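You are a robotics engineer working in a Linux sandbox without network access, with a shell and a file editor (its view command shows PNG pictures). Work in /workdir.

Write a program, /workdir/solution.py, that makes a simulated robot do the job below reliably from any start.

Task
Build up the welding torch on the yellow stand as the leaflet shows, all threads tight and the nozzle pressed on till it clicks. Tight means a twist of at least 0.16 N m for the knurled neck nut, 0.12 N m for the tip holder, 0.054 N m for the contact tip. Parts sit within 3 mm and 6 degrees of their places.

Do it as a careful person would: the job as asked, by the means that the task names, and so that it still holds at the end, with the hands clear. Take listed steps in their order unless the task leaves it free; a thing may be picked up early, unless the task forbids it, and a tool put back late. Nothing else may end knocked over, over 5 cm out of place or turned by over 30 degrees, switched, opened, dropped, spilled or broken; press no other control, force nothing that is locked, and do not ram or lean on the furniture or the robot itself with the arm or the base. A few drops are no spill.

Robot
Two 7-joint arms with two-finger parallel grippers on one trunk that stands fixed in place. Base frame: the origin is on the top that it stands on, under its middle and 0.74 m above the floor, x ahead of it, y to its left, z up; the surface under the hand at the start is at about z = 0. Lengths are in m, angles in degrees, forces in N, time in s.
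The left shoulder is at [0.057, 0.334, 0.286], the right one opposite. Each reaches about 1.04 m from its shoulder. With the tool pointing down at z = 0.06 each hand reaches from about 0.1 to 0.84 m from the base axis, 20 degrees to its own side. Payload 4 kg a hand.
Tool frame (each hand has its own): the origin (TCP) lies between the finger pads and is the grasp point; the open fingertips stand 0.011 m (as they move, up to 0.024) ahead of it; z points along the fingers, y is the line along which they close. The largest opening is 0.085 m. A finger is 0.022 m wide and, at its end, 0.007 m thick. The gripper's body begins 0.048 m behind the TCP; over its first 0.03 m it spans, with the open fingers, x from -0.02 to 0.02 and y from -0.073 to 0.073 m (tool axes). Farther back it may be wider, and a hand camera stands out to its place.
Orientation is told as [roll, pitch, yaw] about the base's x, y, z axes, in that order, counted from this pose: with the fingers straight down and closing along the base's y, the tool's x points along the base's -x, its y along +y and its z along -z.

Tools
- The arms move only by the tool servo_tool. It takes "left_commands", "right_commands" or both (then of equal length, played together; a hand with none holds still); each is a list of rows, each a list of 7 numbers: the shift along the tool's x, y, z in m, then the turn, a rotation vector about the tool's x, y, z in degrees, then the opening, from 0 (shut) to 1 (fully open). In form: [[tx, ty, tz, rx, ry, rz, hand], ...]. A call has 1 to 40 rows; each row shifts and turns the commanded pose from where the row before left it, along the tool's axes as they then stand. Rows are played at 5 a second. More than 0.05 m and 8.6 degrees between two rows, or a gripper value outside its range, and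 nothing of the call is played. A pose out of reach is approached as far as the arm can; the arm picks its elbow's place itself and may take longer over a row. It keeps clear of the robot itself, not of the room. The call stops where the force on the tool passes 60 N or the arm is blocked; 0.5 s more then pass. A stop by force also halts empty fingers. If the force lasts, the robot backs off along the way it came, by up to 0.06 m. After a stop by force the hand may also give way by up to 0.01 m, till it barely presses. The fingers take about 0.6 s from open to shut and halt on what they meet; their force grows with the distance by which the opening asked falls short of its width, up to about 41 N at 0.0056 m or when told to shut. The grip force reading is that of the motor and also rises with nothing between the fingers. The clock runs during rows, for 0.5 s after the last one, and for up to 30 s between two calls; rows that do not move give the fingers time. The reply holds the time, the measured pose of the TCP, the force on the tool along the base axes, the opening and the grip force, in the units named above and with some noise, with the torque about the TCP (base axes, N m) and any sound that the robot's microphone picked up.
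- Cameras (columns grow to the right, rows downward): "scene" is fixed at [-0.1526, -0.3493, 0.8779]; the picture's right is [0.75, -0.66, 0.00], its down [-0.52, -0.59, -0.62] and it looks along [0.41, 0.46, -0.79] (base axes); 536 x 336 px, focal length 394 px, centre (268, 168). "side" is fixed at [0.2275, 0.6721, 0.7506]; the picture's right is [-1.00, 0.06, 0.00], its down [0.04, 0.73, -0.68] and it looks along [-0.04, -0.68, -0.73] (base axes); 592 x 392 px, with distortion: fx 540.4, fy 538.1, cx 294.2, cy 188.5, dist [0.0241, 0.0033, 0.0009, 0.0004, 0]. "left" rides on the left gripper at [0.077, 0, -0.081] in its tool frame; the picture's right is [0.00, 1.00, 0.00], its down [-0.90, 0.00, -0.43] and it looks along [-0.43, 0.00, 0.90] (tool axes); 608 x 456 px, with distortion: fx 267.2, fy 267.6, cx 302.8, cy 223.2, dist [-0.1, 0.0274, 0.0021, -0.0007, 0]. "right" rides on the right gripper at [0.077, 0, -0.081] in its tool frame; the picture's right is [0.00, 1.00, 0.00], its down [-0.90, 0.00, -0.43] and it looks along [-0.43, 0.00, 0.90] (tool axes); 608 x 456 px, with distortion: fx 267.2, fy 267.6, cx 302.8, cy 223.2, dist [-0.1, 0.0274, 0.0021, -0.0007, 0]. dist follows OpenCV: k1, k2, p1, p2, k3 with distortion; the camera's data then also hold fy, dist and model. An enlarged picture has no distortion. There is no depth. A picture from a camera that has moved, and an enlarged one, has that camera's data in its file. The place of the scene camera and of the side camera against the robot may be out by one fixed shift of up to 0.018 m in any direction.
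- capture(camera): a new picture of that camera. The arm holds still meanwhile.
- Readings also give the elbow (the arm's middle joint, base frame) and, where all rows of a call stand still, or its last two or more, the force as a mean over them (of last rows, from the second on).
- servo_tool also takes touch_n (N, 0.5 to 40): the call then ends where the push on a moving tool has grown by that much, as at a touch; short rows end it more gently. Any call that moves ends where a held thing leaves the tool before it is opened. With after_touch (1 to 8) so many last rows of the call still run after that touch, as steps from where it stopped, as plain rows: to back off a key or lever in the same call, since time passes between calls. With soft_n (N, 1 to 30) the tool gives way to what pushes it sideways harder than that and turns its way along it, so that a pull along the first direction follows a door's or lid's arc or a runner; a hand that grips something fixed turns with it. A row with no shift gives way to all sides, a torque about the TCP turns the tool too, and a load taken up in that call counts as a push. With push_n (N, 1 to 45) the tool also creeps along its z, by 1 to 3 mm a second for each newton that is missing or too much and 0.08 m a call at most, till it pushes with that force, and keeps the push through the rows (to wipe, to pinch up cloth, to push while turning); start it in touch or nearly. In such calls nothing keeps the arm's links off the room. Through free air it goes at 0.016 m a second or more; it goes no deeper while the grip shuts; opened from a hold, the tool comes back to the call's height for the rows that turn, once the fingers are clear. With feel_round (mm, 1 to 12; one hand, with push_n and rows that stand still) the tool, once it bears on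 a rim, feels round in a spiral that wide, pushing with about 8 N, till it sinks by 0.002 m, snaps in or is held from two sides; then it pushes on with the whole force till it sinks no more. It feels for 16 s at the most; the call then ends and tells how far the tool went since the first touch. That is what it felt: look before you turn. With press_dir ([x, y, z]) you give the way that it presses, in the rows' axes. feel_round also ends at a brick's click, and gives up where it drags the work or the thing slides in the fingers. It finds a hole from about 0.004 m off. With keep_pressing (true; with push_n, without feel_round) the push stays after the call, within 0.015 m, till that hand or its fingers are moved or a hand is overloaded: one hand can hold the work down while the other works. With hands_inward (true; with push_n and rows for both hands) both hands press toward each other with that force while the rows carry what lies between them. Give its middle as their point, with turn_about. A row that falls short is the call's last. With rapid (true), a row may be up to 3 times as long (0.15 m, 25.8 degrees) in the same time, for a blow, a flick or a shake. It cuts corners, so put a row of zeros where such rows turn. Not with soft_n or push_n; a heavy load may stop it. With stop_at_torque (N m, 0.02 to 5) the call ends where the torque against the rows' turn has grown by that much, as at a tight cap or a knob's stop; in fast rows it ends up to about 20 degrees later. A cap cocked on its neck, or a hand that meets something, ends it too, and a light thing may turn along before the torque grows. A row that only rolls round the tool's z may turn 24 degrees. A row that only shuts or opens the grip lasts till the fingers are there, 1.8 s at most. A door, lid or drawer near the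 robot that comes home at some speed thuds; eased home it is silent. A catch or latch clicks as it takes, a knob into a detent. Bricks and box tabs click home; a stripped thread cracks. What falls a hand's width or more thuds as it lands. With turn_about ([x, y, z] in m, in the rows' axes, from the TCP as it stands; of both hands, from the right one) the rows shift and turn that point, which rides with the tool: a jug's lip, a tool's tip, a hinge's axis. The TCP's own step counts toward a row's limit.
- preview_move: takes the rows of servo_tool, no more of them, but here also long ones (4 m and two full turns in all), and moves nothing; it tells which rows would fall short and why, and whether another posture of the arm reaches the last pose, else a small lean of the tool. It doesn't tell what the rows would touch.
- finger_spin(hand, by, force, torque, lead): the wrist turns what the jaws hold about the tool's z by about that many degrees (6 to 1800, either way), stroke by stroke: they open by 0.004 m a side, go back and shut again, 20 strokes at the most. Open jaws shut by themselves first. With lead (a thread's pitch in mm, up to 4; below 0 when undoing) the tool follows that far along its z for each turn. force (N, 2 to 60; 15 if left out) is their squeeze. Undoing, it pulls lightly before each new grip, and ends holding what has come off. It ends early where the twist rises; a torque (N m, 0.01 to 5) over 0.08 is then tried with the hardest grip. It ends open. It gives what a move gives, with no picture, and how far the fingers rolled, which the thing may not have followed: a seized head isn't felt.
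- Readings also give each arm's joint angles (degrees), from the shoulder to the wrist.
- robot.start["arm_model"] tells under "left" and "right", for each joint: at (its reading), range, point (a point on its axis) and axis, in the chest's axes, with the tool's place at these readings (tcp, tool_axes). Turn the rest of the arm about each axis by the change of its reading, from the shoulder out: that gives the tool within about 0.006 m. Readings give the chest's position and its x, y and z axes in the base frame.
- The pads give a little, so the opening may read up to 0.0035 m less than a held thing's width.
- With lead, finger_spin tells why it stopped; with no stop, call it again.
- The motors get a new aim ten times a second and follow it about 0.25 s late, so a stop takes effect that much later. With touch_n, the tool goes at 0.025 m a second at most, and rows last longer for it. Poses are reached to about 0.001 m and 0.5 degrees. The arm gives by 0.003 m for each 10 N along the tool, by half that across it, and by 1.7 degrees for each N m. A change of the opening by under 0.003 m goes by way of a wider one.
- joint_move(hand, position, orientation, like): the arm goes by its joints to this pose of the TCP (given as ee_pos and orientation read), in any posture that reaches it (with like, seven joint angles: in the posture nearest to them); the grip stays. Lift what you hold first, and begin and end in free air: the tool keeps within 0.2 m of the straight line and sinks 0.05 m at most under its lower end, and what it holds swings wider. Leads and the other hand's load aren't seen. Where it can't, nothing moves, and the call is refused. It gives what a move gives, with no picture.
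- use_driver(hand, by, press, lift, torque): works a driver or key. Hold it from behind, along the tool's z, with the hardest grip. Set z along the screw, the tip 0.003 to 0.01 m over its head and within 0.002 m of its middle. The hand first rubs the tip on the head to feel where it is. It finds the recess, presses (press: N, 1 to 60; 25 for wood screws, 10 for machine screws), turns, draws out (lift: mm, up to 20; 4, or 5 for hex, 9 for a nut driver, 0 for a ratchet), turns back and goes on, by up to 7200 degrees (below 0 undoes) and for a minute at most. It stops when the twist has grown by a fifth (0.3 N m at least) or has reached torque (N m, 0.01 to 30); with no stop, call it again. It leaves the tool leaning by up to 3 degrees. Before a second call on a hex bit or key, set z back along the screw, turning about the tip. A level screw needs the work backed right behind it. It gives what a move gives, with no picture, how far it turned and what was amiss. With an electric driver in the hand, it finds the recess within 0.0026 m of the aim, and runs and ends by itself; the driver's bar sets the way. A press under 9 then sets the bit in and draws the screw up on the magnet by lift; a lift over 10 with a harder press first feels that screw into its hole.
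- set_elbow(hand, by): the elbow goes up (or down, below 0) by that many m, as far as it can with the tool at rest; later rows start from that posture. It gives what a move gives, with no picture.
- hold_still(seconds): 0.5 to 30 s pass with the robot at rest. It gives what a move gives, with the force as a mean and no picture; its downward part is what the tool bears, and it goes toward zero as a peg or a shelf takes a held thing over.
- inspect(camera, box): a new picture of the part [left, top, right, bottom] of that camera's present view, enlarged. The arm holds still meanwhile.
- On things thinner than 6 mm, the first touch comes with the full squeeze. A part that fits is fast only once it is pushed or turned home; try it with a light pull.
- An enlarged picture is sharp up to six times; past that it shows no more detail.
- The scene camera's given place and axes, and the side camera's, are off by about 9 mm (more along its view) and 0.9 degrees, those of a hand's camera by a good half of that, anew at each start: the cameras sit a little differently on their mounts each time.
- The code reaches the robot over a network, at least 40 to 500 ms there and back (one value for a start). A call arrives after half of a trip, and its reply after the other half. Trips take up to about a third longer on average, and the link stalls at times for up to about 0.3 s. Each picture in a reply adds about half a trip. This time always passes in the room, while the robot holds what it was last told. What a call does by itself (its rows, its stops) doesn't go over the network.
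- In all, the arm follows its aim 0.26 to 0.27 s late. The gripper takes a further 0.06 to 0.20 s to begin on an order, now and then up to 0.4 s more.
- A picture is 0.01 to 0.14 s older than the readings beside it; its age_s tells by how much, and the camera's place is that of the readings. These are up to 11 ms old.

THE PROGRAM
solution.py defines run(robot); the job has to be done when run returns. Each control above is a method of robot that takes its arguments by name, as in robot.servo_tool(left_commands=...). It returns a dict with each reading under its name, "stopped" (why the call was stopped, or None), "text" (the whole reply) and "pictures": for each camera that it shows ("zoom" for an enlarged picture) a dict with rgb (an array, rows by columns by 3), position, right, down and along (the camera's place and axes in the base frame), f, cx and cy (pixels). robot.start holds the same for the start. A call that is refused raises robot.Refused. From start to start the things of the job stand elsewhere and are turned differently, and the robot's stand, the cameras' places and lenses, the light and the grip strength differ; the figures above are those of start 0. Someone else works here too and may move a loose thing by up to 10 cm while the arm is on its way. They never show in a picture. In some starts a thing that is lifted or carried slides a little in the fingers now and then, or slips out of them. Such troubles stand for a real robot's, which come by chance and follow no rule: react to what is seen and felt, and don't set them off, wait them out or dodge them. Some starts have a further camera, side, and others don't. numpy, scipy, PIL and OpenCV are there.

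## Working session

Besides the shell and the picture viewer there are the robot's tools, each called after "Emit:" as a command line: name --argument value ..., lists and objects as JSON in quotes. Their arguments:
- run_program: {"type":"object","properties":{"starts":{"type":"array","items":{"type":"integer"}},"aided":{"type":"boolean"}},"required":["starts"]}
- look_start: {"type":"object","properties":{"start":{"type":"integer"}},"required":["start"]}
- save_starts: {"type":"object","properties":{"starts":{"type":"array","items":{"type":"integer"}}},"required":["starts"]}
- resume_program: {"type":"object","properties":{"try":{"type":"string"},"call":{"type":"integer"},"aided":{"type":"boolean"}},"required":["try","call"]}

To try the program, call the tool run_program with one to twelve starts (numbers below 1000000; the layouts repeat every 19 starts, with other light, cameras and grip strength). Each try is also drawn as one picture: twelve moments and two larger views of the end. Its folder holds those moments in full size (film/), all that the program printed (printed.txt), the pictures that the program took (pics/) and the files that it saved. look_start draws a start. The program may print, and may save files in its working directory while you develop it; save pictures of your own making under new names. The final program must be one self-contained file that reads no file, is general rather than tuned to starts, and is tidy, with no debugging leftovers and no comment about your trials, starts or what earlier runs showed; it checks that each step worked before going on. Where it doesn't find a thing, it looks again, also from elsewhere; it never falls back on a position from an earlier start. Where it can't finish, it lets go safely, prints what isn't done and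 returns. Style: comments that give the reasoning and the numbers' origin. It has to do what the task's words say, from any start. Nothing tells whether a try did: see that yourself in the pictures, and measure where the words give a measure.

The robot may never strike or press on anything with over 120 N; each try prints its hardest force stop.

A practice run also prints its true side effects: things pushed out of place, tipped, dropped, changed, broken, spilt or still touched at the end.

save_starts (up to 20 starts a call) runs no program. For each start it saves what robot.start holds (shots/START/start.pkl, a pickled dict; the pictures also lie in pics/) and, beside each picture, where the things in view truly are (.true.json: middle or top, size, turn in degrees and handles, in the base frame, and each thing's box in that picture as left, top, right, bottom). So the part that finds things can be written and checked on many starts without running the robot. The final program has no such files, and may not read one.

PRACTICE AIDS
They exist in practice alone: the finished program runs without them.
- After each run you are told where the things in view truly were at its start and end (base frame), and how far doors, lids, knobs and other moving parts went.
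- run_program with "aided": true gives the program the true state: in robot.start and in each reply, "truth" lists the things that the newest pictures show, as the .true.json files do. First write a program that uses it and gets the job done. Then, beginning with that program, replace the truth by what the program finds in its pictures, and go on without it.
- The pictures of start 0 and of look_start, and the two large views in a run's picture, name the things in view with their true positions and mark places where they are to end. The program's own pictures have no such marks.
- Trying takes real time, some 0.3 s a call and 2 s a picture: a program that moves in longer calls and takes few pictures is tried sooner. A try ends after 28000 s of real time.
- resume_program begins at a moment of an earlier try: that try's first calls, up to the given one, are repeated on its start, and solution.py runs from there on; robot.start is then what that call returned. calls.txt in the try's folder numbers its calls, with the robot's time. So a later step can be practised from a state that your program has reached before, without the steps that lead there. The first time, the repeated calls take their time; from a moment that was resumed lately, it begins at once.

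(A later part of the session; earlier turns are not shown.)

```bash
cd /workdir/dev; ls; wc -l src/*.py; cat mk.sh mkdev.sh; cat src/80_job.py
```

```text
a.py
a1.py
a2.py
a3.py
a4.py
drop.py
e.py
e1.py
e10.py
e2.py
e3.py
e4.py
e5.py
e6.py
e7.py
e8.py
e9.py
ed.py
f1.txt
f10.py
f11.py
f12.py
f2.txt
f5.py
f6.py
f7.py
f8.py
f9.txt
fake.py
k0.py
lib0.py
m.png
m2.png
m_scene.png
m_side.png
meas.py
meas2.py
meas3.py
mk.sh
mkdev.sh
mkres.py
mont.py
o1.txt
o2.txt
old
only_survey.py
p1.py
p2.py
p3.py
prof
res.py
rp.py
s1.py
s2.py
s3.py
s5.py
s6.py
s7.py
sc.py
sol.py
src
src_bak_0130
src_bak_0400
src_bak_1630
src_bak_1800
src_bak_1945
src_bak_2115
src_bak_2300
st.py
stand2.pkl
stand2b.pkl
stands.json
t1.py
t10.py
t11.py
t12.py
t13.py
t2.py
t3.py
t4.py
t5.py
t6.py
t7.py
t8.py
t9.py
tr.py
u.py
v1.py
v10.py
v11.py
v12.py
v13.py
v14.py
v15.py
v16.py
v17.py
v18.py
v19.py
v2.py
v20.py
v21.py
v22.py
v23.py
v24.py
v25.py
v26.py
v27.py
v28.py
v29.py
v3.py
v30.py
v31.py
v32.py
v33.py
v34.py
v35.py
v36.py
v37.py
v38.py
v39.py
v4.py
v40.py
v41.py
v42.py
v43.py
v44.py
v5.py
v6.py
v7.py
v8.py
v9.py
vers
w.py
wrap.py
x1.py
x2.py
zs.py
    30 src/00_head.py
   209 src/10_geom.py
   182 src/20_things.py
   296 src/30_view.py
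    84 src/40_body.py
   131 src/50_arm.py
   286 src/60_bench.py
   346 src/70_plan.py
   656 src/80_job.py
  2220 total
#!/bin/bash
python3 - <<'P'
import glob
open('/workdir/dev/sol.py','w').write('\n\n\n'.join(open(f).read().strip('\n') for f in sorted(glob.glob('/workdir/dev/src/*.py')))+'\n')
P
#!/bin/bash
cd /workdir/dev; ./mk.sh; cat sol.py wrap.py $@ > ../solution.py; mkdir -p vers; cp ../solution.py vers/$(date +%d_%H%M%S).py

# ---------------------------------------------------------------- the job

ATTEMPTS = 10           # for each part
ALOFT = 0.38            # a move by the joints may sink 0.05 m, and the leaflet is 0.265 m high
TORQUE_NOISE = 0.02     # the scatter of a single reading, which the robot does not average
IN_EASY_REACH = np.array([0.45, 0, 0])   # midway in the reach of both hands


def pecks(part, count):
    """Offsets (shift, turn) at which to try a part that catches, the likeliest first.

    The chamfers forgive about 1.2 mm and the neck's socket 3 degrees, which the aim may just miss.
    """
    shifts = np.vstack([[0, 0, 0], ring(1.5, 0, 6), ring(2.8, 0, 10)]) * MM
    offsets = itertools.product(shifts, range(-16, 17, 4) if part.plug else [0])
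    ranked = sorted(offsets, key=lambda each: math.hypot(norm(each[0]) / MM, each[1] / 4))
    return ranked[:3 * count if part.plug else count]


def feel_down(arm, part, goal, offsets):
    """Lowers the part by touch; where it catches, it is lifted and tried at the next offset."""
    def foot():
        return arm.tool(arm.load.pose.p)[2]

    def is_down():
        return foot() < part.rest + part.slack

    def hover(pose, height):
        tool = pose.moved(UP * (height + 2.5 * MM - pose.p[2])) @ arm.load.pose.inv()
        arm.follow([arm.tool.moved(UP * (tool.p[2] - arm.tool.p[2])), tool], FEELING)

    def touch():
        arm.follow([arm.tool.moved(UP * (part.rest - 7 * MM - foot()))], FEELING, touch_n=2.5)
        return foot()

    over_rim = goal.moved(UP * (part.rim + 8 * MM - part.rest))
    if arm.follow([over_rim @ arm.load.pose.inv()], WARY, touch_n=3):
        return False
    caught, untried = part.rim + 3 * MM, list(offsets)
    if part.slack < 2 * MM:
        # No picture tells so small a drop, so the rim is felt first, 3 mm beside the hole.
        hover(goal.moved(arm.tool.R[:, 1] * 3 * MM), caught)
        error, caught = touch() - part.rim, part.rim
        if abs(error) > 6 * MM:
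            return False
        arm.load = Solid(part.shape, arm.load.pose @ Pose(-UP * error))
    while untried and not is_down():
        shift, spin = untried.pop(0)
        hover(goal.moved(shift).turned("z", spin), caught)
        touch()
        if not is_down():
            arm.push(7)
        if foot() < min(caught, part.rim) - 4 * MM:   # past one narrow place, which has centred it
            goal, untried = arm.tool @ arm.load.pose, list(offsets)
        caught = foot()
    return is_down() and foot() > part.rest - 4 * MM   # any lower, it is beside the torch


def is_tight(twists, torque):
    """Whether the last three or more readings exceed the torque by more than noise explains."""
    excess = np.minimum((np.array(twists[::-1]) - torque) / TORQUE_NOISE, 3)   # no one spike decides
    return any(excess[:count].sum() > 3 * count ** 0.5 for count in range(3, len(twists) + 1))


class Screwing:
    """A hand that screws a part down in strokes, each from the first pose clockwise along an arc."""

    STEPS = 12   # of 3 degrees; from the first resistance, each thread is tight within 25 degrees

    def __init__(self, part, arm, first, arc):
        self.part, self.arm, self.first, self.arc = part, arm, first, arc
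        self.band, self.start, self.along = part.flats or part.band, part.pose, 0

    def tools(self, angles, holding):
        """The tool's poses at those angles along the arc; holding, it follows the thread."""
        levels = [self.part.level(holding * (angle - self.along)) for angle in angles]
        return [self.start.upright(level).turned("z", -angle) @ self.start.inv() @ self.first
                for level, angle in zip(levels, angles)]

    def go_back(self, angle):
        self.arm.go(self.tools(np.r_[self.along:angle:-8, angle], False), opening=self.band.width + GAPE)
        self.along = angle

    def turn(self, span, pace, **stops):
        """Turns the part by span, at pace a row; tells if a stop ended that."""
        arm, part = self.arm, self.part
        angles = self.along + np.linspace(0, span, math.ceil(span / pace) + 1)[1:]
        stopped = arm.follow(self.tools(angles, True), **stops)
        gain = (heading(self.first.R[:, 1]) - heading(arm.tool.R[:, 1]) - self.along + 20) % 360 - 20
        part.wound, self.along = part.wound + gain, self.along + gain
        part.pose = self.start.upright(part.level()).turned("z", -self.along)
        return stopped

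    def tighten(self):
        """Turns on by small steps while something resists; gives the twists, each read at rest."""
        twists, torque = [], self.part.torque
        while len(twists) < self.STEPS and self.along < self.arc - 4 and not is_tight(twists, torque):
            # A stop eases the hand, so the first steps say nothing about the thread.
            if len(twists) > 4 and np.mean(twists[2:]) < 1.5 * TORQUE_NOISE:
                break
            self.turn(0 if twists and twists[-1] > torque + 3 * TORQUE_NOISE else 3, 3)
            twists.append(self.arm.twist(self.start.p))
        return twists

    def stroke(self):
        """Takes a new grip and turns; gives the twist that the part has borne, if that is enough."""
        arm, part = self.arm, self.part
        limit = min(0.1, 1.25 * part.torque)
        self.go_back((self.along + 5) % 60 - 5 if part.flats else 0)
        arm.mind_elbow()
        arm.go(self.tools([self.along], False))
        arm.set_fingers(0)
        if not arm.holds(self.band):
            raise Trouble("it is not between the fingers")
        while (left := self.arc - self.along) > 4:
            # The seat is hard and a stop comes late, so the last third of a turn is slow.
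            brisk = min(left, part.thread - 120 - part.wound)
            span, pace = (brisk, 8) if brisk > 8 else (min(left, 95), 2.5)
            stopped = self.turn(span, pace, stop_at_torque=limit)
            twists = self.tighten() if stopped or arm.twist(self.start.p) > 2 * TORQUE_NOISE else []
            if is_tight(twists, part.torque):
                return np.mean(twists[-3:])
            # Where the pads slip, a reading at rest shows only two thirds of the twist that
            # they gave while turning. The stop judges that one, and without noise.
            if len(twists) == self.STEPS:
                return limit if stopped and limit > part.torque else None
        return None


@dataclass(eq=False)
class Place:
    """Where a part can be put."""

    poses: list     # those that it may have there
    lift: float     # from how far above it comes straight down
    slack: float    # how far short of it the part may be let go
    on_torch: bool = False
    keyed: bool = False   # whether the part's roll matters there


class Job:
    def __init__(self, robot):
        self.robot = robot
        self.arms = [Arm(robot, "left"), Arm(robot, "right")]
        self.bench = Bench(robot, self.arms)
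        self.undone = list(self.bench.parts)
        # The arms and tool axes with which the present part was last tried, and went wrong.
        self.tried, self.shunned = [], []
        self.handled, self.block_shifted = self.undone[0], False

    def build(self):
        for last in (False, False, True):
            try:
                self.survey()
                break
            except Trouble as trouble:
                if last:
                    raise
                print(f"Looking round once more: {trouble}.")
        for part in self.bench.parts:
            self.mount(part)
            self.undone.remove(part)
            print(f"The {part.name} is on.")

    # ------------------------------------------------------------ getting about

    def rooms(self, but=None):
        return [Room(arm, self.bench, but) for arm in self.arms]

    def draw_in(self, arm, posture):
        if arm.tool.p[2] < ALOFT - 0.01:
            route = Room(arm, self.bench).route(forward(arm.shoulder, posture)[1])
            arm.follow(itertools.takewhile(lambda tool: tool.p[2] < ALOFT + BRISK, route))
        if not arm.is_in(posture):
            arm.assume(posture)
        if arm.opening < WIDEST and not arm.load:   # open fingers hide the least from the camera
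            arm.set_fingers(WIDEST)

    def park(self, but=None):
        for arm in self.arms:
            if arm is not but:
                self.draw_in(arm, arm.aside)

    def overlook(self):
        """Whole pictures from all cameras, with the arms at their lookouts."""
        for arm in sorted(self.arms, key=lambda arm: arm.is_in(arm.aside)):
            self.draw_in(arm, arm.lookout)
        return [self.bench.overlook(camera) for camera in self.bench.cameras]

    def travel(self, arm, tool):
        if arm.is_at(tool, 0.02, 20):
            arm.go([tool], WARY)
            return
        self.park(but=arm)
        arm.mind_elbow()
        arm.go(Room(arm, self.bench).route(tool))

    # ------------------------------------------------------------ looking

    def survey(self):
        bench = self.bench
        for camera in bench.cameras:
            camera.mount, camera.calibrated = Pose(), False
        for arm in self.arms:
            inward = unit((arm.shoulder - arm.tool.p) * (1, 1, 0))
            arm.follow([arm.tool.moved((UP + inward) * max(0.0, ALOFT - arm.tool.p[2]))])
        for azimuth in (8, 25):
            for arm in self.arms:
                arm.lookout[0] = azimuth * arm.side
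            views = self.overlook()
            if bench.find(bench.leaflet, views) and bench.find(bench.stand, views):
                break
        else:
            raise Trouble("the stand and the leaflet are not both to be seen")
        for thing in (bench.stand, bench.leaflet):
            thing.pose = thing.pose.upright(0)
        # Only its side pipe tells the stand's back, which is toward the leaflet, from its front.
        if bench.stand.pose.inv()(bench.leaflet.middle)[1] < 0:
            bench.stand.pose = bench.stand.pose.turned("z", 180)
        for arm in self.arms:
            outward = np.r_[-60 * arm.side, DRAWN_IN, 0]
            if Room(arm, bench).is_free(arm.lookout, outward, ON_THE_WAY):
                arm.aside = outward
        self.calibrate()
        views = self.overlook()
        bench.refind(bench.leaflet, views)
        # Large things come first, so that no piece of one is taken for a small one.
        loose = sorted([bench.block, *bench.parts], key=lambda thing: -np.ptp(thing.shape.box, 0).prod())
        for thing in loose:
            bench.find(thing, views)
        for thing in loose:
            # The block tells where the neck stands, and from afar much else is as white and square.
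            if not thing.pose or (thing is bench.block and not self.look_closely(thing)):
                self.search(thing, bench.stand.pose.p)

    def calibrate(self):
        """Fits the stand's place and the cameras' mounts to pictures from all round it."""
        bench, stand = self.bench, self.bench.stand
        near, far, freest = [], {}, dict.fromkeys(bench.fixed, 0)

        def take_pictures(arm):
            near.append(bench.look(arm.camera, stand, stand.middle, 0.015))
            # The arms get in a fixed camera's way, so its freest view of the stand is kept.
            for camera, merit in bench.watchers(stand, stand.pose).items():
                if merit > 1.05 * freest.get(camera, np.inf):
                    far[camera], freest[camera] = bench.look(camera, stand, stand.middle, 0.025), merit

        def sightings(view, share):
            guess = sweep([view], stand, [stand.pose], lattice(0.06, stand.grain))[0]
            found = fit([view], stand, fit([view], stand, guess, SEEMINGLY).pose, SEEMINGLY)
            return found.seen if found.merit > BORNE_OUT and found.share > share else []

        for arm in self.arms:
            take_pictures(arm)
        for arm in self.arms:
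            room = Room(arm, bench)
            aspects = (0.24, 20, 0), (0.28, 45, 90), (0.24, 20, 180), (0.28, 45, 270)
            tools = [room.viewpoint(stand.middle, distance, slant, bearing, 30)
                     for distance, slant, bearing in aspects]
            for tool in sorted(filter(None, tools), key=lambda tool: room.posture(tool)[5]):
                self.travel(arm, tool)
                take_pictures(arm)
        seen = [edges for view in near if view for edges in sightings(view, 0)]
        if len(seen) < 4:
            raise Trouble("the stand does not show well from close by")
        stand.pose, miss = reconcile(seen, stand.pose, ON_THE_GROUND)
        if miss > MM:
            raise Trouble("the pictures of the stand do not agree")
        # One picture has to show most of the stand, and each round finds more of its true edges.
        for view in 3 * list(far.values()):
            if seen := sightings(view, 0.55):
                reconcile(seen, stand.pose, np.zeros(6))
        bench.cameras = [camera for camera in bench.cameras if camera.calibrated]

    def vantages(self, point, distance, slant):
        """Brings one hand's camera to look at the point, and then the other's."""
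        for arm in sorted(self.arms, key=lambda arm: arm.is_in(arm.aside)):
            bearing = heading(arm.shoulder - point)
            if tool := Room(arm, self.bench).viewpoint(point, distance, slant, bearing, 180):
                self.travel(arm, tool)
                yield arm.camera

    def prospects(self, near):
        """Whole pictures: from the lookouts, then from all over the bench."""
< truncated lines 441-509 >
...t.middle), None, 0
                if not (part.pose or self.search(part, lost_at)):
                    break
                # What twice would not go fast is not sitting right, and is set on anew.
                if not self.is_on(part) or in_vain == 2:
                    in_vain = 0
                    self.move(part, self.torch_place(part))
                if self.is_on(part):
                    in_vain += 1
                    if part.pitch or part.snaps:
                        self.fasten(part)
                    return
            except (Trouble, self.robot.Refused) as trouble:
                print(f"The {part.name}: {trouble}.")
                self.tried, self.shunned, mishap = [], self.shunned + self.tried, True
                lost_at = min((arm.tool.p for arm in self.arms), key=lambda p: p[2])
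        else:
            raise Trouble(f"the {part.name} will not go on")
        raise Trouble(f"the {part.name} is nowhere to be seen")

    def take_stock(self, part):
        """Sees what a mishap has left on the torch, and puts back a loose part that came off."""
        self.let_go()
        self.find_on_torch(part)
        for under, over in itertools.pairwise(self.bench.parts):
            if over is part and not under.pitch and part not in self.bench.torch():
                self.find_on_torch(under)
                if not self.is_on(under):
                    self.mount(under)

    def torch_place(self, part):
        top = max(thing.solid.high[2] for thing in self.bench.torch() if thing is not part)
        poses = [self.bench.on_torch(part.rest).turned("z", yaw)
                 for yaw in range(0, 360, 180 if part.plug else 15)]
        lift = top - part.rest + 0.014 + slide(part)
        return Place(poses, lift, part.slack, on_torch=True, keyed=bool(part.plug))

    def bench_place(self, part, tilt, count=3):
        """Free spots in easy reach, where the part can stand or lie while the grip is changed."""
        solids = self.bench.solids(but=part)

        def freedom(point):
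            room = min(solid.distance(point + UP * 0.005) for solid in solids)
            return min(room, self.bench.inland(point), 0.12) - 0.1 * norm(point - IN_EASY_REACH)

        spots = sorted(IN_EASY_REACH + lattice(0.35, 0.07), key=freedom)[-count:]
        # A part that lies awkwardly is not laid down the same way again.
        rests = [rest.turned("z", roll) for rest in tipped(part.shape, tilt)[::3] for roll in (0, 180)
                 if not part.pose or rest.axis[:2] @ part.pose.axis[:2] < 0.4]
        poses = [rest.moved(spot) for spot in spots for rest in rests]
        return Place(poses, clearance(part), slack=0.01)

    def is_on(self, part):
        return (part in self.bench.torch() and slope(part.pose.axis) < 8
                and part.seat - 0.004 < part.pose.p[2] < part.rest + 0.004)

    def move(self, part, *torch):
        """Takes the part to the torch or else to a free spot, from where another grip may do."""
        places = [*torch, *(self.bench_place(part, tilt) for tilt in part.steady)]
        part.misses += 1
        pick, place = self.approach(part, places)
        self.take(part, *pick)
        if place.on_torch:
            self.set_on(pick.arm, part, place)
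        else:
            self.set_down(pick.arm, part, [place])

    def approach(self, part, places):
        """Brings a hand over the part, for a grip that suits the first possible of the places."""
        sure = part in self.bench.torch()
        for _ in range(5):
            if choice := plan_pick(self.rooms(), part, places, self.shunned):
                pick, place = choice
                self.tried, grip = [(pick.arm, pick.tool.R)], part.pose.inv() @ pick.tool
                self.travel(pick.arm, pick.tool.moved(pick.way * clearance(part)))
                # A last look from there, since somebody may have moved it meanwhile.
                if part not in self.bench.torch() and self.look_round(pick.arm.camera, part):
                    if tool := self.same_grip(part, grip, pick):
                        return pick._replace(tool=tool), place
                    continue
                if sure:
                    return choice
            elif sure and not (self.clear_round(part) or self.shift_block(part) or self.roll_out(part)):
                raise Trouble("no hand can get at it")
            sure = self.look_again(part)
        raise Trouble("it does not stay where it was seen")

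    def clear_round(self, part):
        """Puts one of the waiting parts farther off, if it is near enough to hinder the hand."""
        gaps = {other: other.solid.distance(part.middle) for other in self.undone if other.pose}
        for other in sorted(gaps, key=gaps.get):
            if (other is not part and gaps[other] < 0.08
                    and plan_pick(self.rooms(), other, [self.bench_place(other, 0)], [])):
                self.move(other)
                return True
        return False

    def shift_block(self, part):
        """Moves the block 3 cm away from a part that is against it; once only, as 5 cm is the limit."""
        block = self.bench.block
        if self.block_shifted or not block.pose or block.solid.gap(part.solid, 0.03) > 0.02:
            return False
        way = unit((block.middle - part.middle) * (1, 1, 0)) * 0.03
        opening = 2 * block.shape.high[1] + GAPE
        if not (choice := plan_shift(self.rooms(but=block), block, way)):
            return False
        arm, tool = choice
        self.travel(arm, tool.moved(UP * clearance(block)))
        arm.go([tool], WARY, opening, touch_n=4)
        arm.set_fingers(0)
        self.block_shifted, block.pose = True, block.pose.moved(way)
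        arm.follow([tool.moved(UP * 2 * MM), tool.moved(way + UP * 2 * MM), tool.moved(way)], FEELING)
        arm.set_fingers(opening)
        arm.rise(clearance(block))
        return True

    def roll_out(self, part):
        """Rolls a part that lies against something away from it, under the shut fingertips."""
        choice = part.pose.is_lying and plan_roll(self.rooms(but=part), part)
        if not choice:
            return False
        arm, start, end = choice
        self.travel(arm, start.moved(UP * clearance(part)))
        arm.go([start.moved(UP * 5 * MM)], WARY, opening=0, touch_n=4)
        arm.follow([start.moved(-UP * 6 * MM)], FEELING, touch_n=2.5)
        pressed = arm.tool.moved(-UP * 1.5 * MM)
        arm.follow([pressed, pressed.moved(end.p - start.p)], FEELING)
        arm.rise(clearance(part))
        arm.set_fingers(WIDEST)
        return True

    def same_grip(self, part, grip, pick):
        """The tool's pose for that grip, if the hand is still over it and has a free way down."""
        arm, _, opening, way = pick
        alike = [roll for roll in range(360) if not part.plug or abs(wrap(roll, 180)) < 12]
        tool = max((part.pose.turned("z", roll) @ grip for roll in alike),
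                   key=lambda each: np.sum(each.R * arm.tool.R))
        if arm.is_at(tool.moved(way * clearance(part)), 0.02, 30):
            return cheapest([Room(arm, self.bench).visit(tool, opening, clearance(part), way)])[1]
        return None

    def take(self, part, arm, tool, opening, way):
        self.handled = part
        arm.go([tool.moved(way * clearance(part)), tool.moved(way * 3 * MM)], WARY, opening, touch_n=4)
        arm.go([tool], FEELING, touch_n=4)
        arm.set_fingers(0)
        if not arm.holds(part.band):
            raise Trouble(f"the fingers closed to {arm.width / MM:.0f} mm, which is not its width")
        # Closing has laid it along the pads, midway between them.
        held = arm.tool.inv() @ part.pose
        R = rotation(np.cross(held.axis, unit(held.axis * (1, 0, 1)))) @ held.R
        arm.load = Solid(part.shape, Pose(held(part.waist) * (1, 0, 1) - R @ part.waist, R))
        lift = self.torch_place(part).lift if part in self.bench.torch() else clearance(part)
        part.pose, part.wound, part.misses = None, 0, 0
        arm.rise(lift, way)
        if not arm.holds(part.band):   # it has slid to a thinner stretch, and hangs that much lower
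            self.bench.measure_held(arm, part)

    def carry(self, arm, part, place):
        """Carries the part to above the place; gives the pose that it will have there, or None."""
        def trial(tool):
            yield from room.visit(tool, part.band.width + GAPE, place.lift)
            yield 3 * max(0, 0.5 - self.bench.second_sight(arm, tool.moved(UP * place.lift)))
            return tool

        room, grip = Room(arm, self.bench), arm.load.pose.inv()
        roll = 0 if place.keyed else 90 - heading(grip.R[:, 1])
        for short in (0, place.slack):
            tools = [(pose.turned("z", roll) @ grip).moved(UP * short) for pose in place.poses]
            if tool := cheapest(map(trial, tools))[1]:
                self.travel(arm, tool.moved(UP * place.lift))
                return (tool @ arm.load.pose).moved(-UP * short)
        return None

    def aim(self, arm, part, place, knocked=False):
        """Carries the part there and measures it in the fingers, in which it may have slid."""
        goal = self.carry(arm, part, place)
        for _ in range(3):
            if goal:
                measured_at = arm.tool
                self.bench.measure_held(arm, part, knocked)
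                goal = self.carry(arm, part, place)
                if arm.is_at(measured_at):
                    break
        return goal

    def release(self, arm, part, lift):
        part.pose, arm.load = arm.tool @ arm.load.pose, None
        arm.set_fingers(part.band.width + GAPE)
        arm.rise(lift)

    def set_down(self, arm, part, places):
        for place in places:
            if goal := self.aim(arm, part, place):
                tool = goal @ arm.load.pose.inv()
                if not arm.follow([tool.moved(UP * place.slack)], WARY, touch_n=4):
                    arm.follow([tool.moved(-UP * 3 * MM)], FEELING, touch_n=2.5)
                self.release(arm, part, place.lift)
                return
        raise Trouble(f"there is no place to set the {part.name} down")

    def set_on(self, arm, part, torch):
        for count, knocked in ((7, False), (17, True)):
            goal = self.aim(arm, part, torch, knocked)
            if not goal:
                raise Trouble("it has slid too far in the fingers")
            start = arm.tool
            if feel_down(arm, part, goal, pecks(part, count)):
                if part.snaps:   # over the first ridge, which takes about 8 N and then holds it straight
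                    arm.push(11)
                self.release(arm, part, torch.lift)
                self.find_on_torch(part)
                if not self.is_on(part):
                    raise Trouble("it did not stay in its place")
                return
            # Back to the axis before going up, so as to drag nothing along.
            arm.follow([start.moved(UP * (arm.tool.p[2] + 2 * MM - start.p[2])), start], WARY)
        raise Trouble("it catches on its way down")

    def let_go(self):
        """Gets the hands empty and clear, wherever a mishap has left them."""
        part = self.handled
        for arm in self.arms:
            if not arm.load and arm.opening == 0:
                arm.set_fingers(max(arm.width, part.band.width) + GAPE)
            if height := Room(arm, self.bench).headroom():
                arm.rise(height)
            if arm.load:
                tilts = (*part.steady, *part.tilts[1:], slope((arm.tool @ arm.load.pose).axis))
                places = (self.bench_place(part, tilt, count) for count in (3, 20) for tilt in tilts)
                self.set_down(arm, part, places)

    # ------------------------------------------------------------ making fast

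    def fasten(self, part):
        """Screws or presses the part home, and checks in pictures that it is still there."""
        part.pose = Pose(self.bench.stand.pose.p, part.pose.R).upright(min(part.pose.p[2], part.rest))
        if part.pitch:
            self.screw(part)
        else:
            self.press(part)
        self.find_on_torch(part)
        if not self.is_on(part):
            raise Trouble("it is not in its place")
        if part.pitch and part.wound < part.thread / 2 and part.pose.p[2] > part.seat + 2.5 * MM:
            raise Trouble("it has come tight above its seat")

    def screw(self, part):
        """Turns the part clockwise, stroke by stroke, till the wrist feels the twist asked for."""
        part.pose = part.pose.upright(part.level())
        lift = self.torch_place(part).lift + part.shape.high[2]
        if not (choice := plan_strokes(self.rooms(), part, lift)):
            raise Trouble("no hand has room to turn it")
        hand = Screwing(part, *choice)
        self.travel(hand.arm, hand.first.moved(UP * lift))
        hand.arm.go([hand.first.moved(UP * 3 * MM)], WARY, hand.band.width + GAPE, touch_n=4)
        while not (twist := hand.stroke()):
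            if part.wound > part.thread + 1500:
                part.wound = part.thread
                raise Trouble("it turns without coming tight")
        print(f"The {part.name} has borne a twist of {twist:.2f} N m.")
        hand.go_back(0)
        hand.arm.rise(lift)

    def press(self, part):
        """Presses on the part's rim with the fingertips; it clicks home at about 15 N."""
        opening, gap, lift = 0.01, 0.006, 0.03
        top = part.pose.moved(UP * (part.shape.high[2] + fingertips(opening) + gap))

        def trial(room, yaw):
            tool = yield from room.visit(top.turned("z", yaw) @ Pose(R=FINGERS_DOWN), opening, lift)
            return room.arm, tool

        choice = cheapest(trial(room, yaw) for room in self.rooms() for yaw in range(0, 360, 15))[1]
        if not choice:
            raise Trouble("no hand has room to press it")
        arm, tool = choice
        self.travel(arm, tool.moved(UP * lift))
        arm.go([tool], WARY, opening=opening, touch_n=4)
        arm.follow([tool.moved(-UP * 0.05)], FEELING, touch_n=28)
        # It may have clicked already as it was set on; then its height tells.
        height = part.pose.p[2] + gap + arm.tool.p[2] - tool.p[2]
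        home = "snap" in arm.heard or height < part.seat + 1.5 * MM
        arm.rise(lift + 0.02)
        arm.set_fingers(WIDEST)
        if not home:
            raise Trouble("it did not click")


def run(robot):
    job = Job(robot)
    try:
        job.build()
        print("The torch is built up.")
    except (Trouble, robot.Refused) as trouble:
        print(f"Giving up: {trouble}. Not done:", ", ".join(part.name for part in job.undone))
    if job.bench.stand.pose:   # till that is found, the arms stay drawn in
        try:
            if job.undone:
                job.let_go()
            job.park()
        except (Trouble, robot.Refused) as trouble:
            print(f"The hands are not clear: {trouble}.")
```

```bash
cd /workdir/dev; sed -n 268,345p src/80_job.py; cat src/50_arm.py; cat x1.py
```

```text
        if miss > MM:
            raise Trouble("the pictures of the stand do not agree")
        # One picture has to show most of the stand, and each round finds more of its true edges.
        for view in 3 * list(far.values()):
            if seen := sightings(view, 0.55):
                reconcile(seen, stand.pose, np.zeros(6))
        bench.cameras = [camera for camera in bench.cameras if camera.calibrated]

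    def vantages(self, point, distance, slant):
        """Brings one hand's camera to look at the point, and then the other's."""
        for arm in sorted(self.arms, key=lambda arm: arm.is_in(arm.aside)):
            bearing = heading(arm.shoulder - point)
            if tool := Room(arm, self.bench).viewpoint(point, distance, slant, bearing, 180):
                self.travel(arm, tool)
                yield arm.camera

    def prospects(self, near):
        """Whole pictures: from the lookouts, then from all over the bench."""
        yield self.overlook()
        points = [point for point in near * (1, 1, 0) + lattice(0.9, 0.3)
                  if self.bench.inland(point) > 0]
        for point in sorted(points, key=lambda point: norm(point - near)):
            for camera in self.vantages(point, 0.45, 10):
                yield [self.bench.overlook(camera)]

    def search(self, thing, lost_at):
        """Looks for the thing from ever more places, till a look from close by bears it out."""
        bench = self.bench
        for views in self.prospects(lost_at):
            if thing is not bench.block and len(views) > 1:
                bench.refind(bench.block, views)
            sighted = bench.find(thing, views) or bench.find_on_top(thing, views[:2])
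            if sighted and self.look_closely(thing):
                return True
            thing.pose = None
        # With nothing else like it, what was doubted may be the thing after all.
        doubted, thing.decoys = thing.decoys, ()
        return bool(doubted) and self.search(thing, doubted[0])

    def look_closely(self, thing):
        """Measures the thing anew; from above, except where only a slant shows its plug."""
        slant = 55 if thing.plug and slope(thing.pose.axis) < 30 else 10
        return any(self.look_round(camera, thing)
                   or self.bench.refind(thing, [self.bench.overlook(camera)])
                   for camera in self.vantages(thing.middle, 0.28, slant))

    def look_round(self, camera, part):
        """Measures the part's neighbours, then the part; tells if that was seen in its place."""
        bench = self.bench
        for thing in (bench.block, *self.undone):
            if (thing.pose and thing is not part and thing.solid.distance(part.middle) < 0.1
                    and camera in bench.watchers(thing, thing.pose)
                    and not bench.spot(camera, thing, thing.middle, NEAR)):
                bench.refind(thing, [bench.overlook(camera)])
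        return bench.spot(camera, part, part.middle, NEAR)

    def look_again(self, part):
        """Finds the part anew; tells if it was still about in its place."""
        middle = part.middle
        if not (self.look_closely(part) or self.search(part, middle)):
            raise Trouble("it is nowhere to be seen")
        return norm(part.middle - middle) < NEAR

    def find_on_torch(self, part):
        """A part that left the fingers over the torch may well have stayed on it, or on its rim."""
        bench = self.bench
        if not part.pose or part in bench.torch():
            part.pose = part.pose or bench.on_torch(part.rest)
            found = bench.measure_on_torch(part, part.pose)
            if not found and any(self.vantages(part.middle, 0.28, 55)):
                found = (bench.measure_on_torch(part, part.pose)
                         or bench.measure_on_torch(part, bench.on_torch(part.rim)))
            part.pose = found

    # ------------------------------------------------------------ taking and putting

    def mount(self, part):
        """Brings the part to the torch and makes it fast; after a mishap it begins again."""

# ---------------------------------------------------------------- the arms

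WIDEST = 0.085
# Lengths of a row. A stop takes effect 0.26 s late and the arm gives 1 mm for 2 N, so a touch
# comes out about 13 N harder than asked when wary, and 4 N harder when feeling.
BRISK, WARY, FEELING = 0.035, 0.005, 0.0015
ROW_TURN = 8.4
DRAWN_IN = [-10, 85, 0, 85]     # from shoulder to wrist: the hand is 0.5 m high, near its base


class HandCamera(Camera):
    """Its place follows from the tool's; that in its pictures differs from it by up to 2 mm."""

    def __init__(self, robot, arm):
        self.arm = arm
        super().__init__(robot, arm.name)

    def told(self):
        return self.arm.tool @ SIGHT


class Arm:
    """An arm's readings and moves; load is the solid that it holds, in the tool frame."""

    def __init__(self, robot, name):
        self.robot, self.name, self.shoulder = robot, name, SHOULDERS[name]
        self.side = 1 if name == "right" else -1
        # The lookout has its camera high over the bench; it waits there or farther aside.
        self.lookout = self.aside = np.r_[8 * self.side, DRAWN_IN, 0]
        self.opening, self.load = WIDEST, None
        self.read(robot.start)
        self.camera = HandCamera(robot, self)

    def read(self, reply):
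        def own(key):
            return np.array(reply[f"{self.name}_{key}"])

        turned = Rotation.from_euler("xyz", own("orientation"), degrees=True).as_matrix()
        self.tool = Pose(own("ee_pos"), turned @ FINGERS_DOWN)
        self.elbow, self.width, self.heard = own("elbow"), float(own("width")), reply.get("heard") or ""
        self.force, self.torque = own("wrist_force"), own("torque")
        return reply["stopped"]

    @property
    def solids(self):
        return limbs(self.shoulder, self.elbow, self.tool, self.width)

    def holds(self, band):
        return abs(self.width - band.width) < 3.5 * MM   # so much the pads may give

    def twist(self, point):
        """The torque on the tool about the vertical through that point."""
        return (self.torque + np.cross(self.tool.p - point, self.force))[2]

    def is_at(self, pose, distance=0.005, degrees=3):
        way = self.tool.inv() @ pose
        return norm(way.p) < distance and norm(rotvec(way.R)) < np.radians(degrees)

    def follow(self, poses, step=BRISK, opening=None, **stops):
        """Sets the fingers if asked, then goes through the poses; tells if a stop ended that.

        The rows count from the measured pose, so each move mends the error of the one before.
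        """
        ways = [] if opening is None else [Pose()]
        self.opening = self.opening if opening is None else opening
        for a, b in itertools.pairwise([self.tool, *poses]):
            count = int(max(norm(b.p - a.p) / step, np.degrees(norm(rotvec(a.R.T @ b.R))) / ROW_TURN))
            stations = [a.toward(b, share) for share in np.linspace(0, 1, count + 2)]
            ways += [c.inv() @ d for c, d in itertools.pairwise(stations)]
        ways.append(Pose())   # lets the arm settle
        rows = [np.r_[way.p, np.degrees(rotvec(way.R)), self.opening / WIDEST] for way in ways]
        for some in np.array_split(rows, math.ceil(len(rows) / 40)):
            commands = {f"{self.name}_commands": some.tolist()}
            stopped = self.read(self.robot.servo_tool(**commands, **stops))
            if self.load and self.width < 3 * MM:
                self.load = None
                raise Trouble("it slipped out of the fingers")
            if self.load and "thud" in self.heard:
                raise Trouble("something else was heard to fall")
            if stopped and not stops:
                raise Trouble(f"the {self.name} arm was stopped: {stopped}")
            if stopped:
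                return True
        return False

    def go(self, poses, step=BRISK, opening=None, **stops):
        """Like follow, but the tool has to get there."""
        if self.follow(poses, step, opening, **stops):
            raise Trouble(f"the {self.name} hand touched something on its way")
        # Half a degree of error at the start of a long way puts its end some millimetres off.
        if not self.is_at(poses[-1]) and self.is_at(poses[-1], 0.03, 15):
            self.follow(poses[-1:], WARY, touch_n=4)
        if not self.is_at(poses[-1]):
            raise Trouble(f"the {self.name} hand fell short of its aim")

    def set_fingers(self, opening):
        self.follow([], opening=opening)

    def push(self, force):
        """Pushes straight down and gives way to the sides, so that a chamfer can guide the load."""
        self.follow([self.tool] * 9, push_n=force, soft_n=1, press_dir=(-UP @ self.tool.R).tolist())

    def rise(self, height, way=UP):
        """In a straight line, slowly while the fingers are among things."""
        self.follow([self.tool.moved(way * height * share ** 2) for share in np.linspace(0.15, 1, 7)])

    def mind_elbow(self):
        """Raises the elbow again where it has drifted aside, since all plans have it up."""
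        posture = inverse(self.shoulder, self.tool)
        if posture is not None and norm(self.elbow - forward(self.shoulder, posture)[0]) > 0.15:
            self.read(self.robot.set_elbow(hand=self.name, by=0.3))

    def is_in(self, posture):
        return self.is_at(forward(self.shoulder, posture)[1])

    def assume(self, posture):
        """Goes to a posture in free air by the joints, which ends any winding of the arm."""
        tool = forward(self.shoulder, posture)[1]
        joints = np.insert(posture * [self.side, 1, 1, -self.side, 1, -self.side], 2, 0)
        orientation = Rotation.from_matrix(tool.R @ FINGERS_DOWN).as_euler("xyz", degrees=True)
        for _ in range(3):
            try:
                self.read(self.robot.joint_move(hand=self.name, position=tool.p.tolist(),
                                                orientation=orientation.tolist(), like=joints.tolist()))
            except self.robot.Refused:
                self.read(self.robot.set_elbow(hand=self.name, by=0.3))
            if self.is_at(tool):
                return
        raise Trouble(f"the {self.name} arm cannot be drawn in")


def _st(arm,tag):
    t=_TRUTH['gas nozzle']; _print(tag,arm.tool.p,'F',arm.force,'tilt',round(slope(-arm.tool.axis),1),arm.heard,t['centre'],t['tilt'])
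def _run(robot):
    arm=Arm.__new__(Arm); arm.robot,arm.name,arm.load=robot,'right',None; arm.read(robot.start); arm.opening=0.01
    for k in range(3):
        arm.push(25); _st(arm,'push')
    arm.rise(0.02); _st(arm,'up')
```

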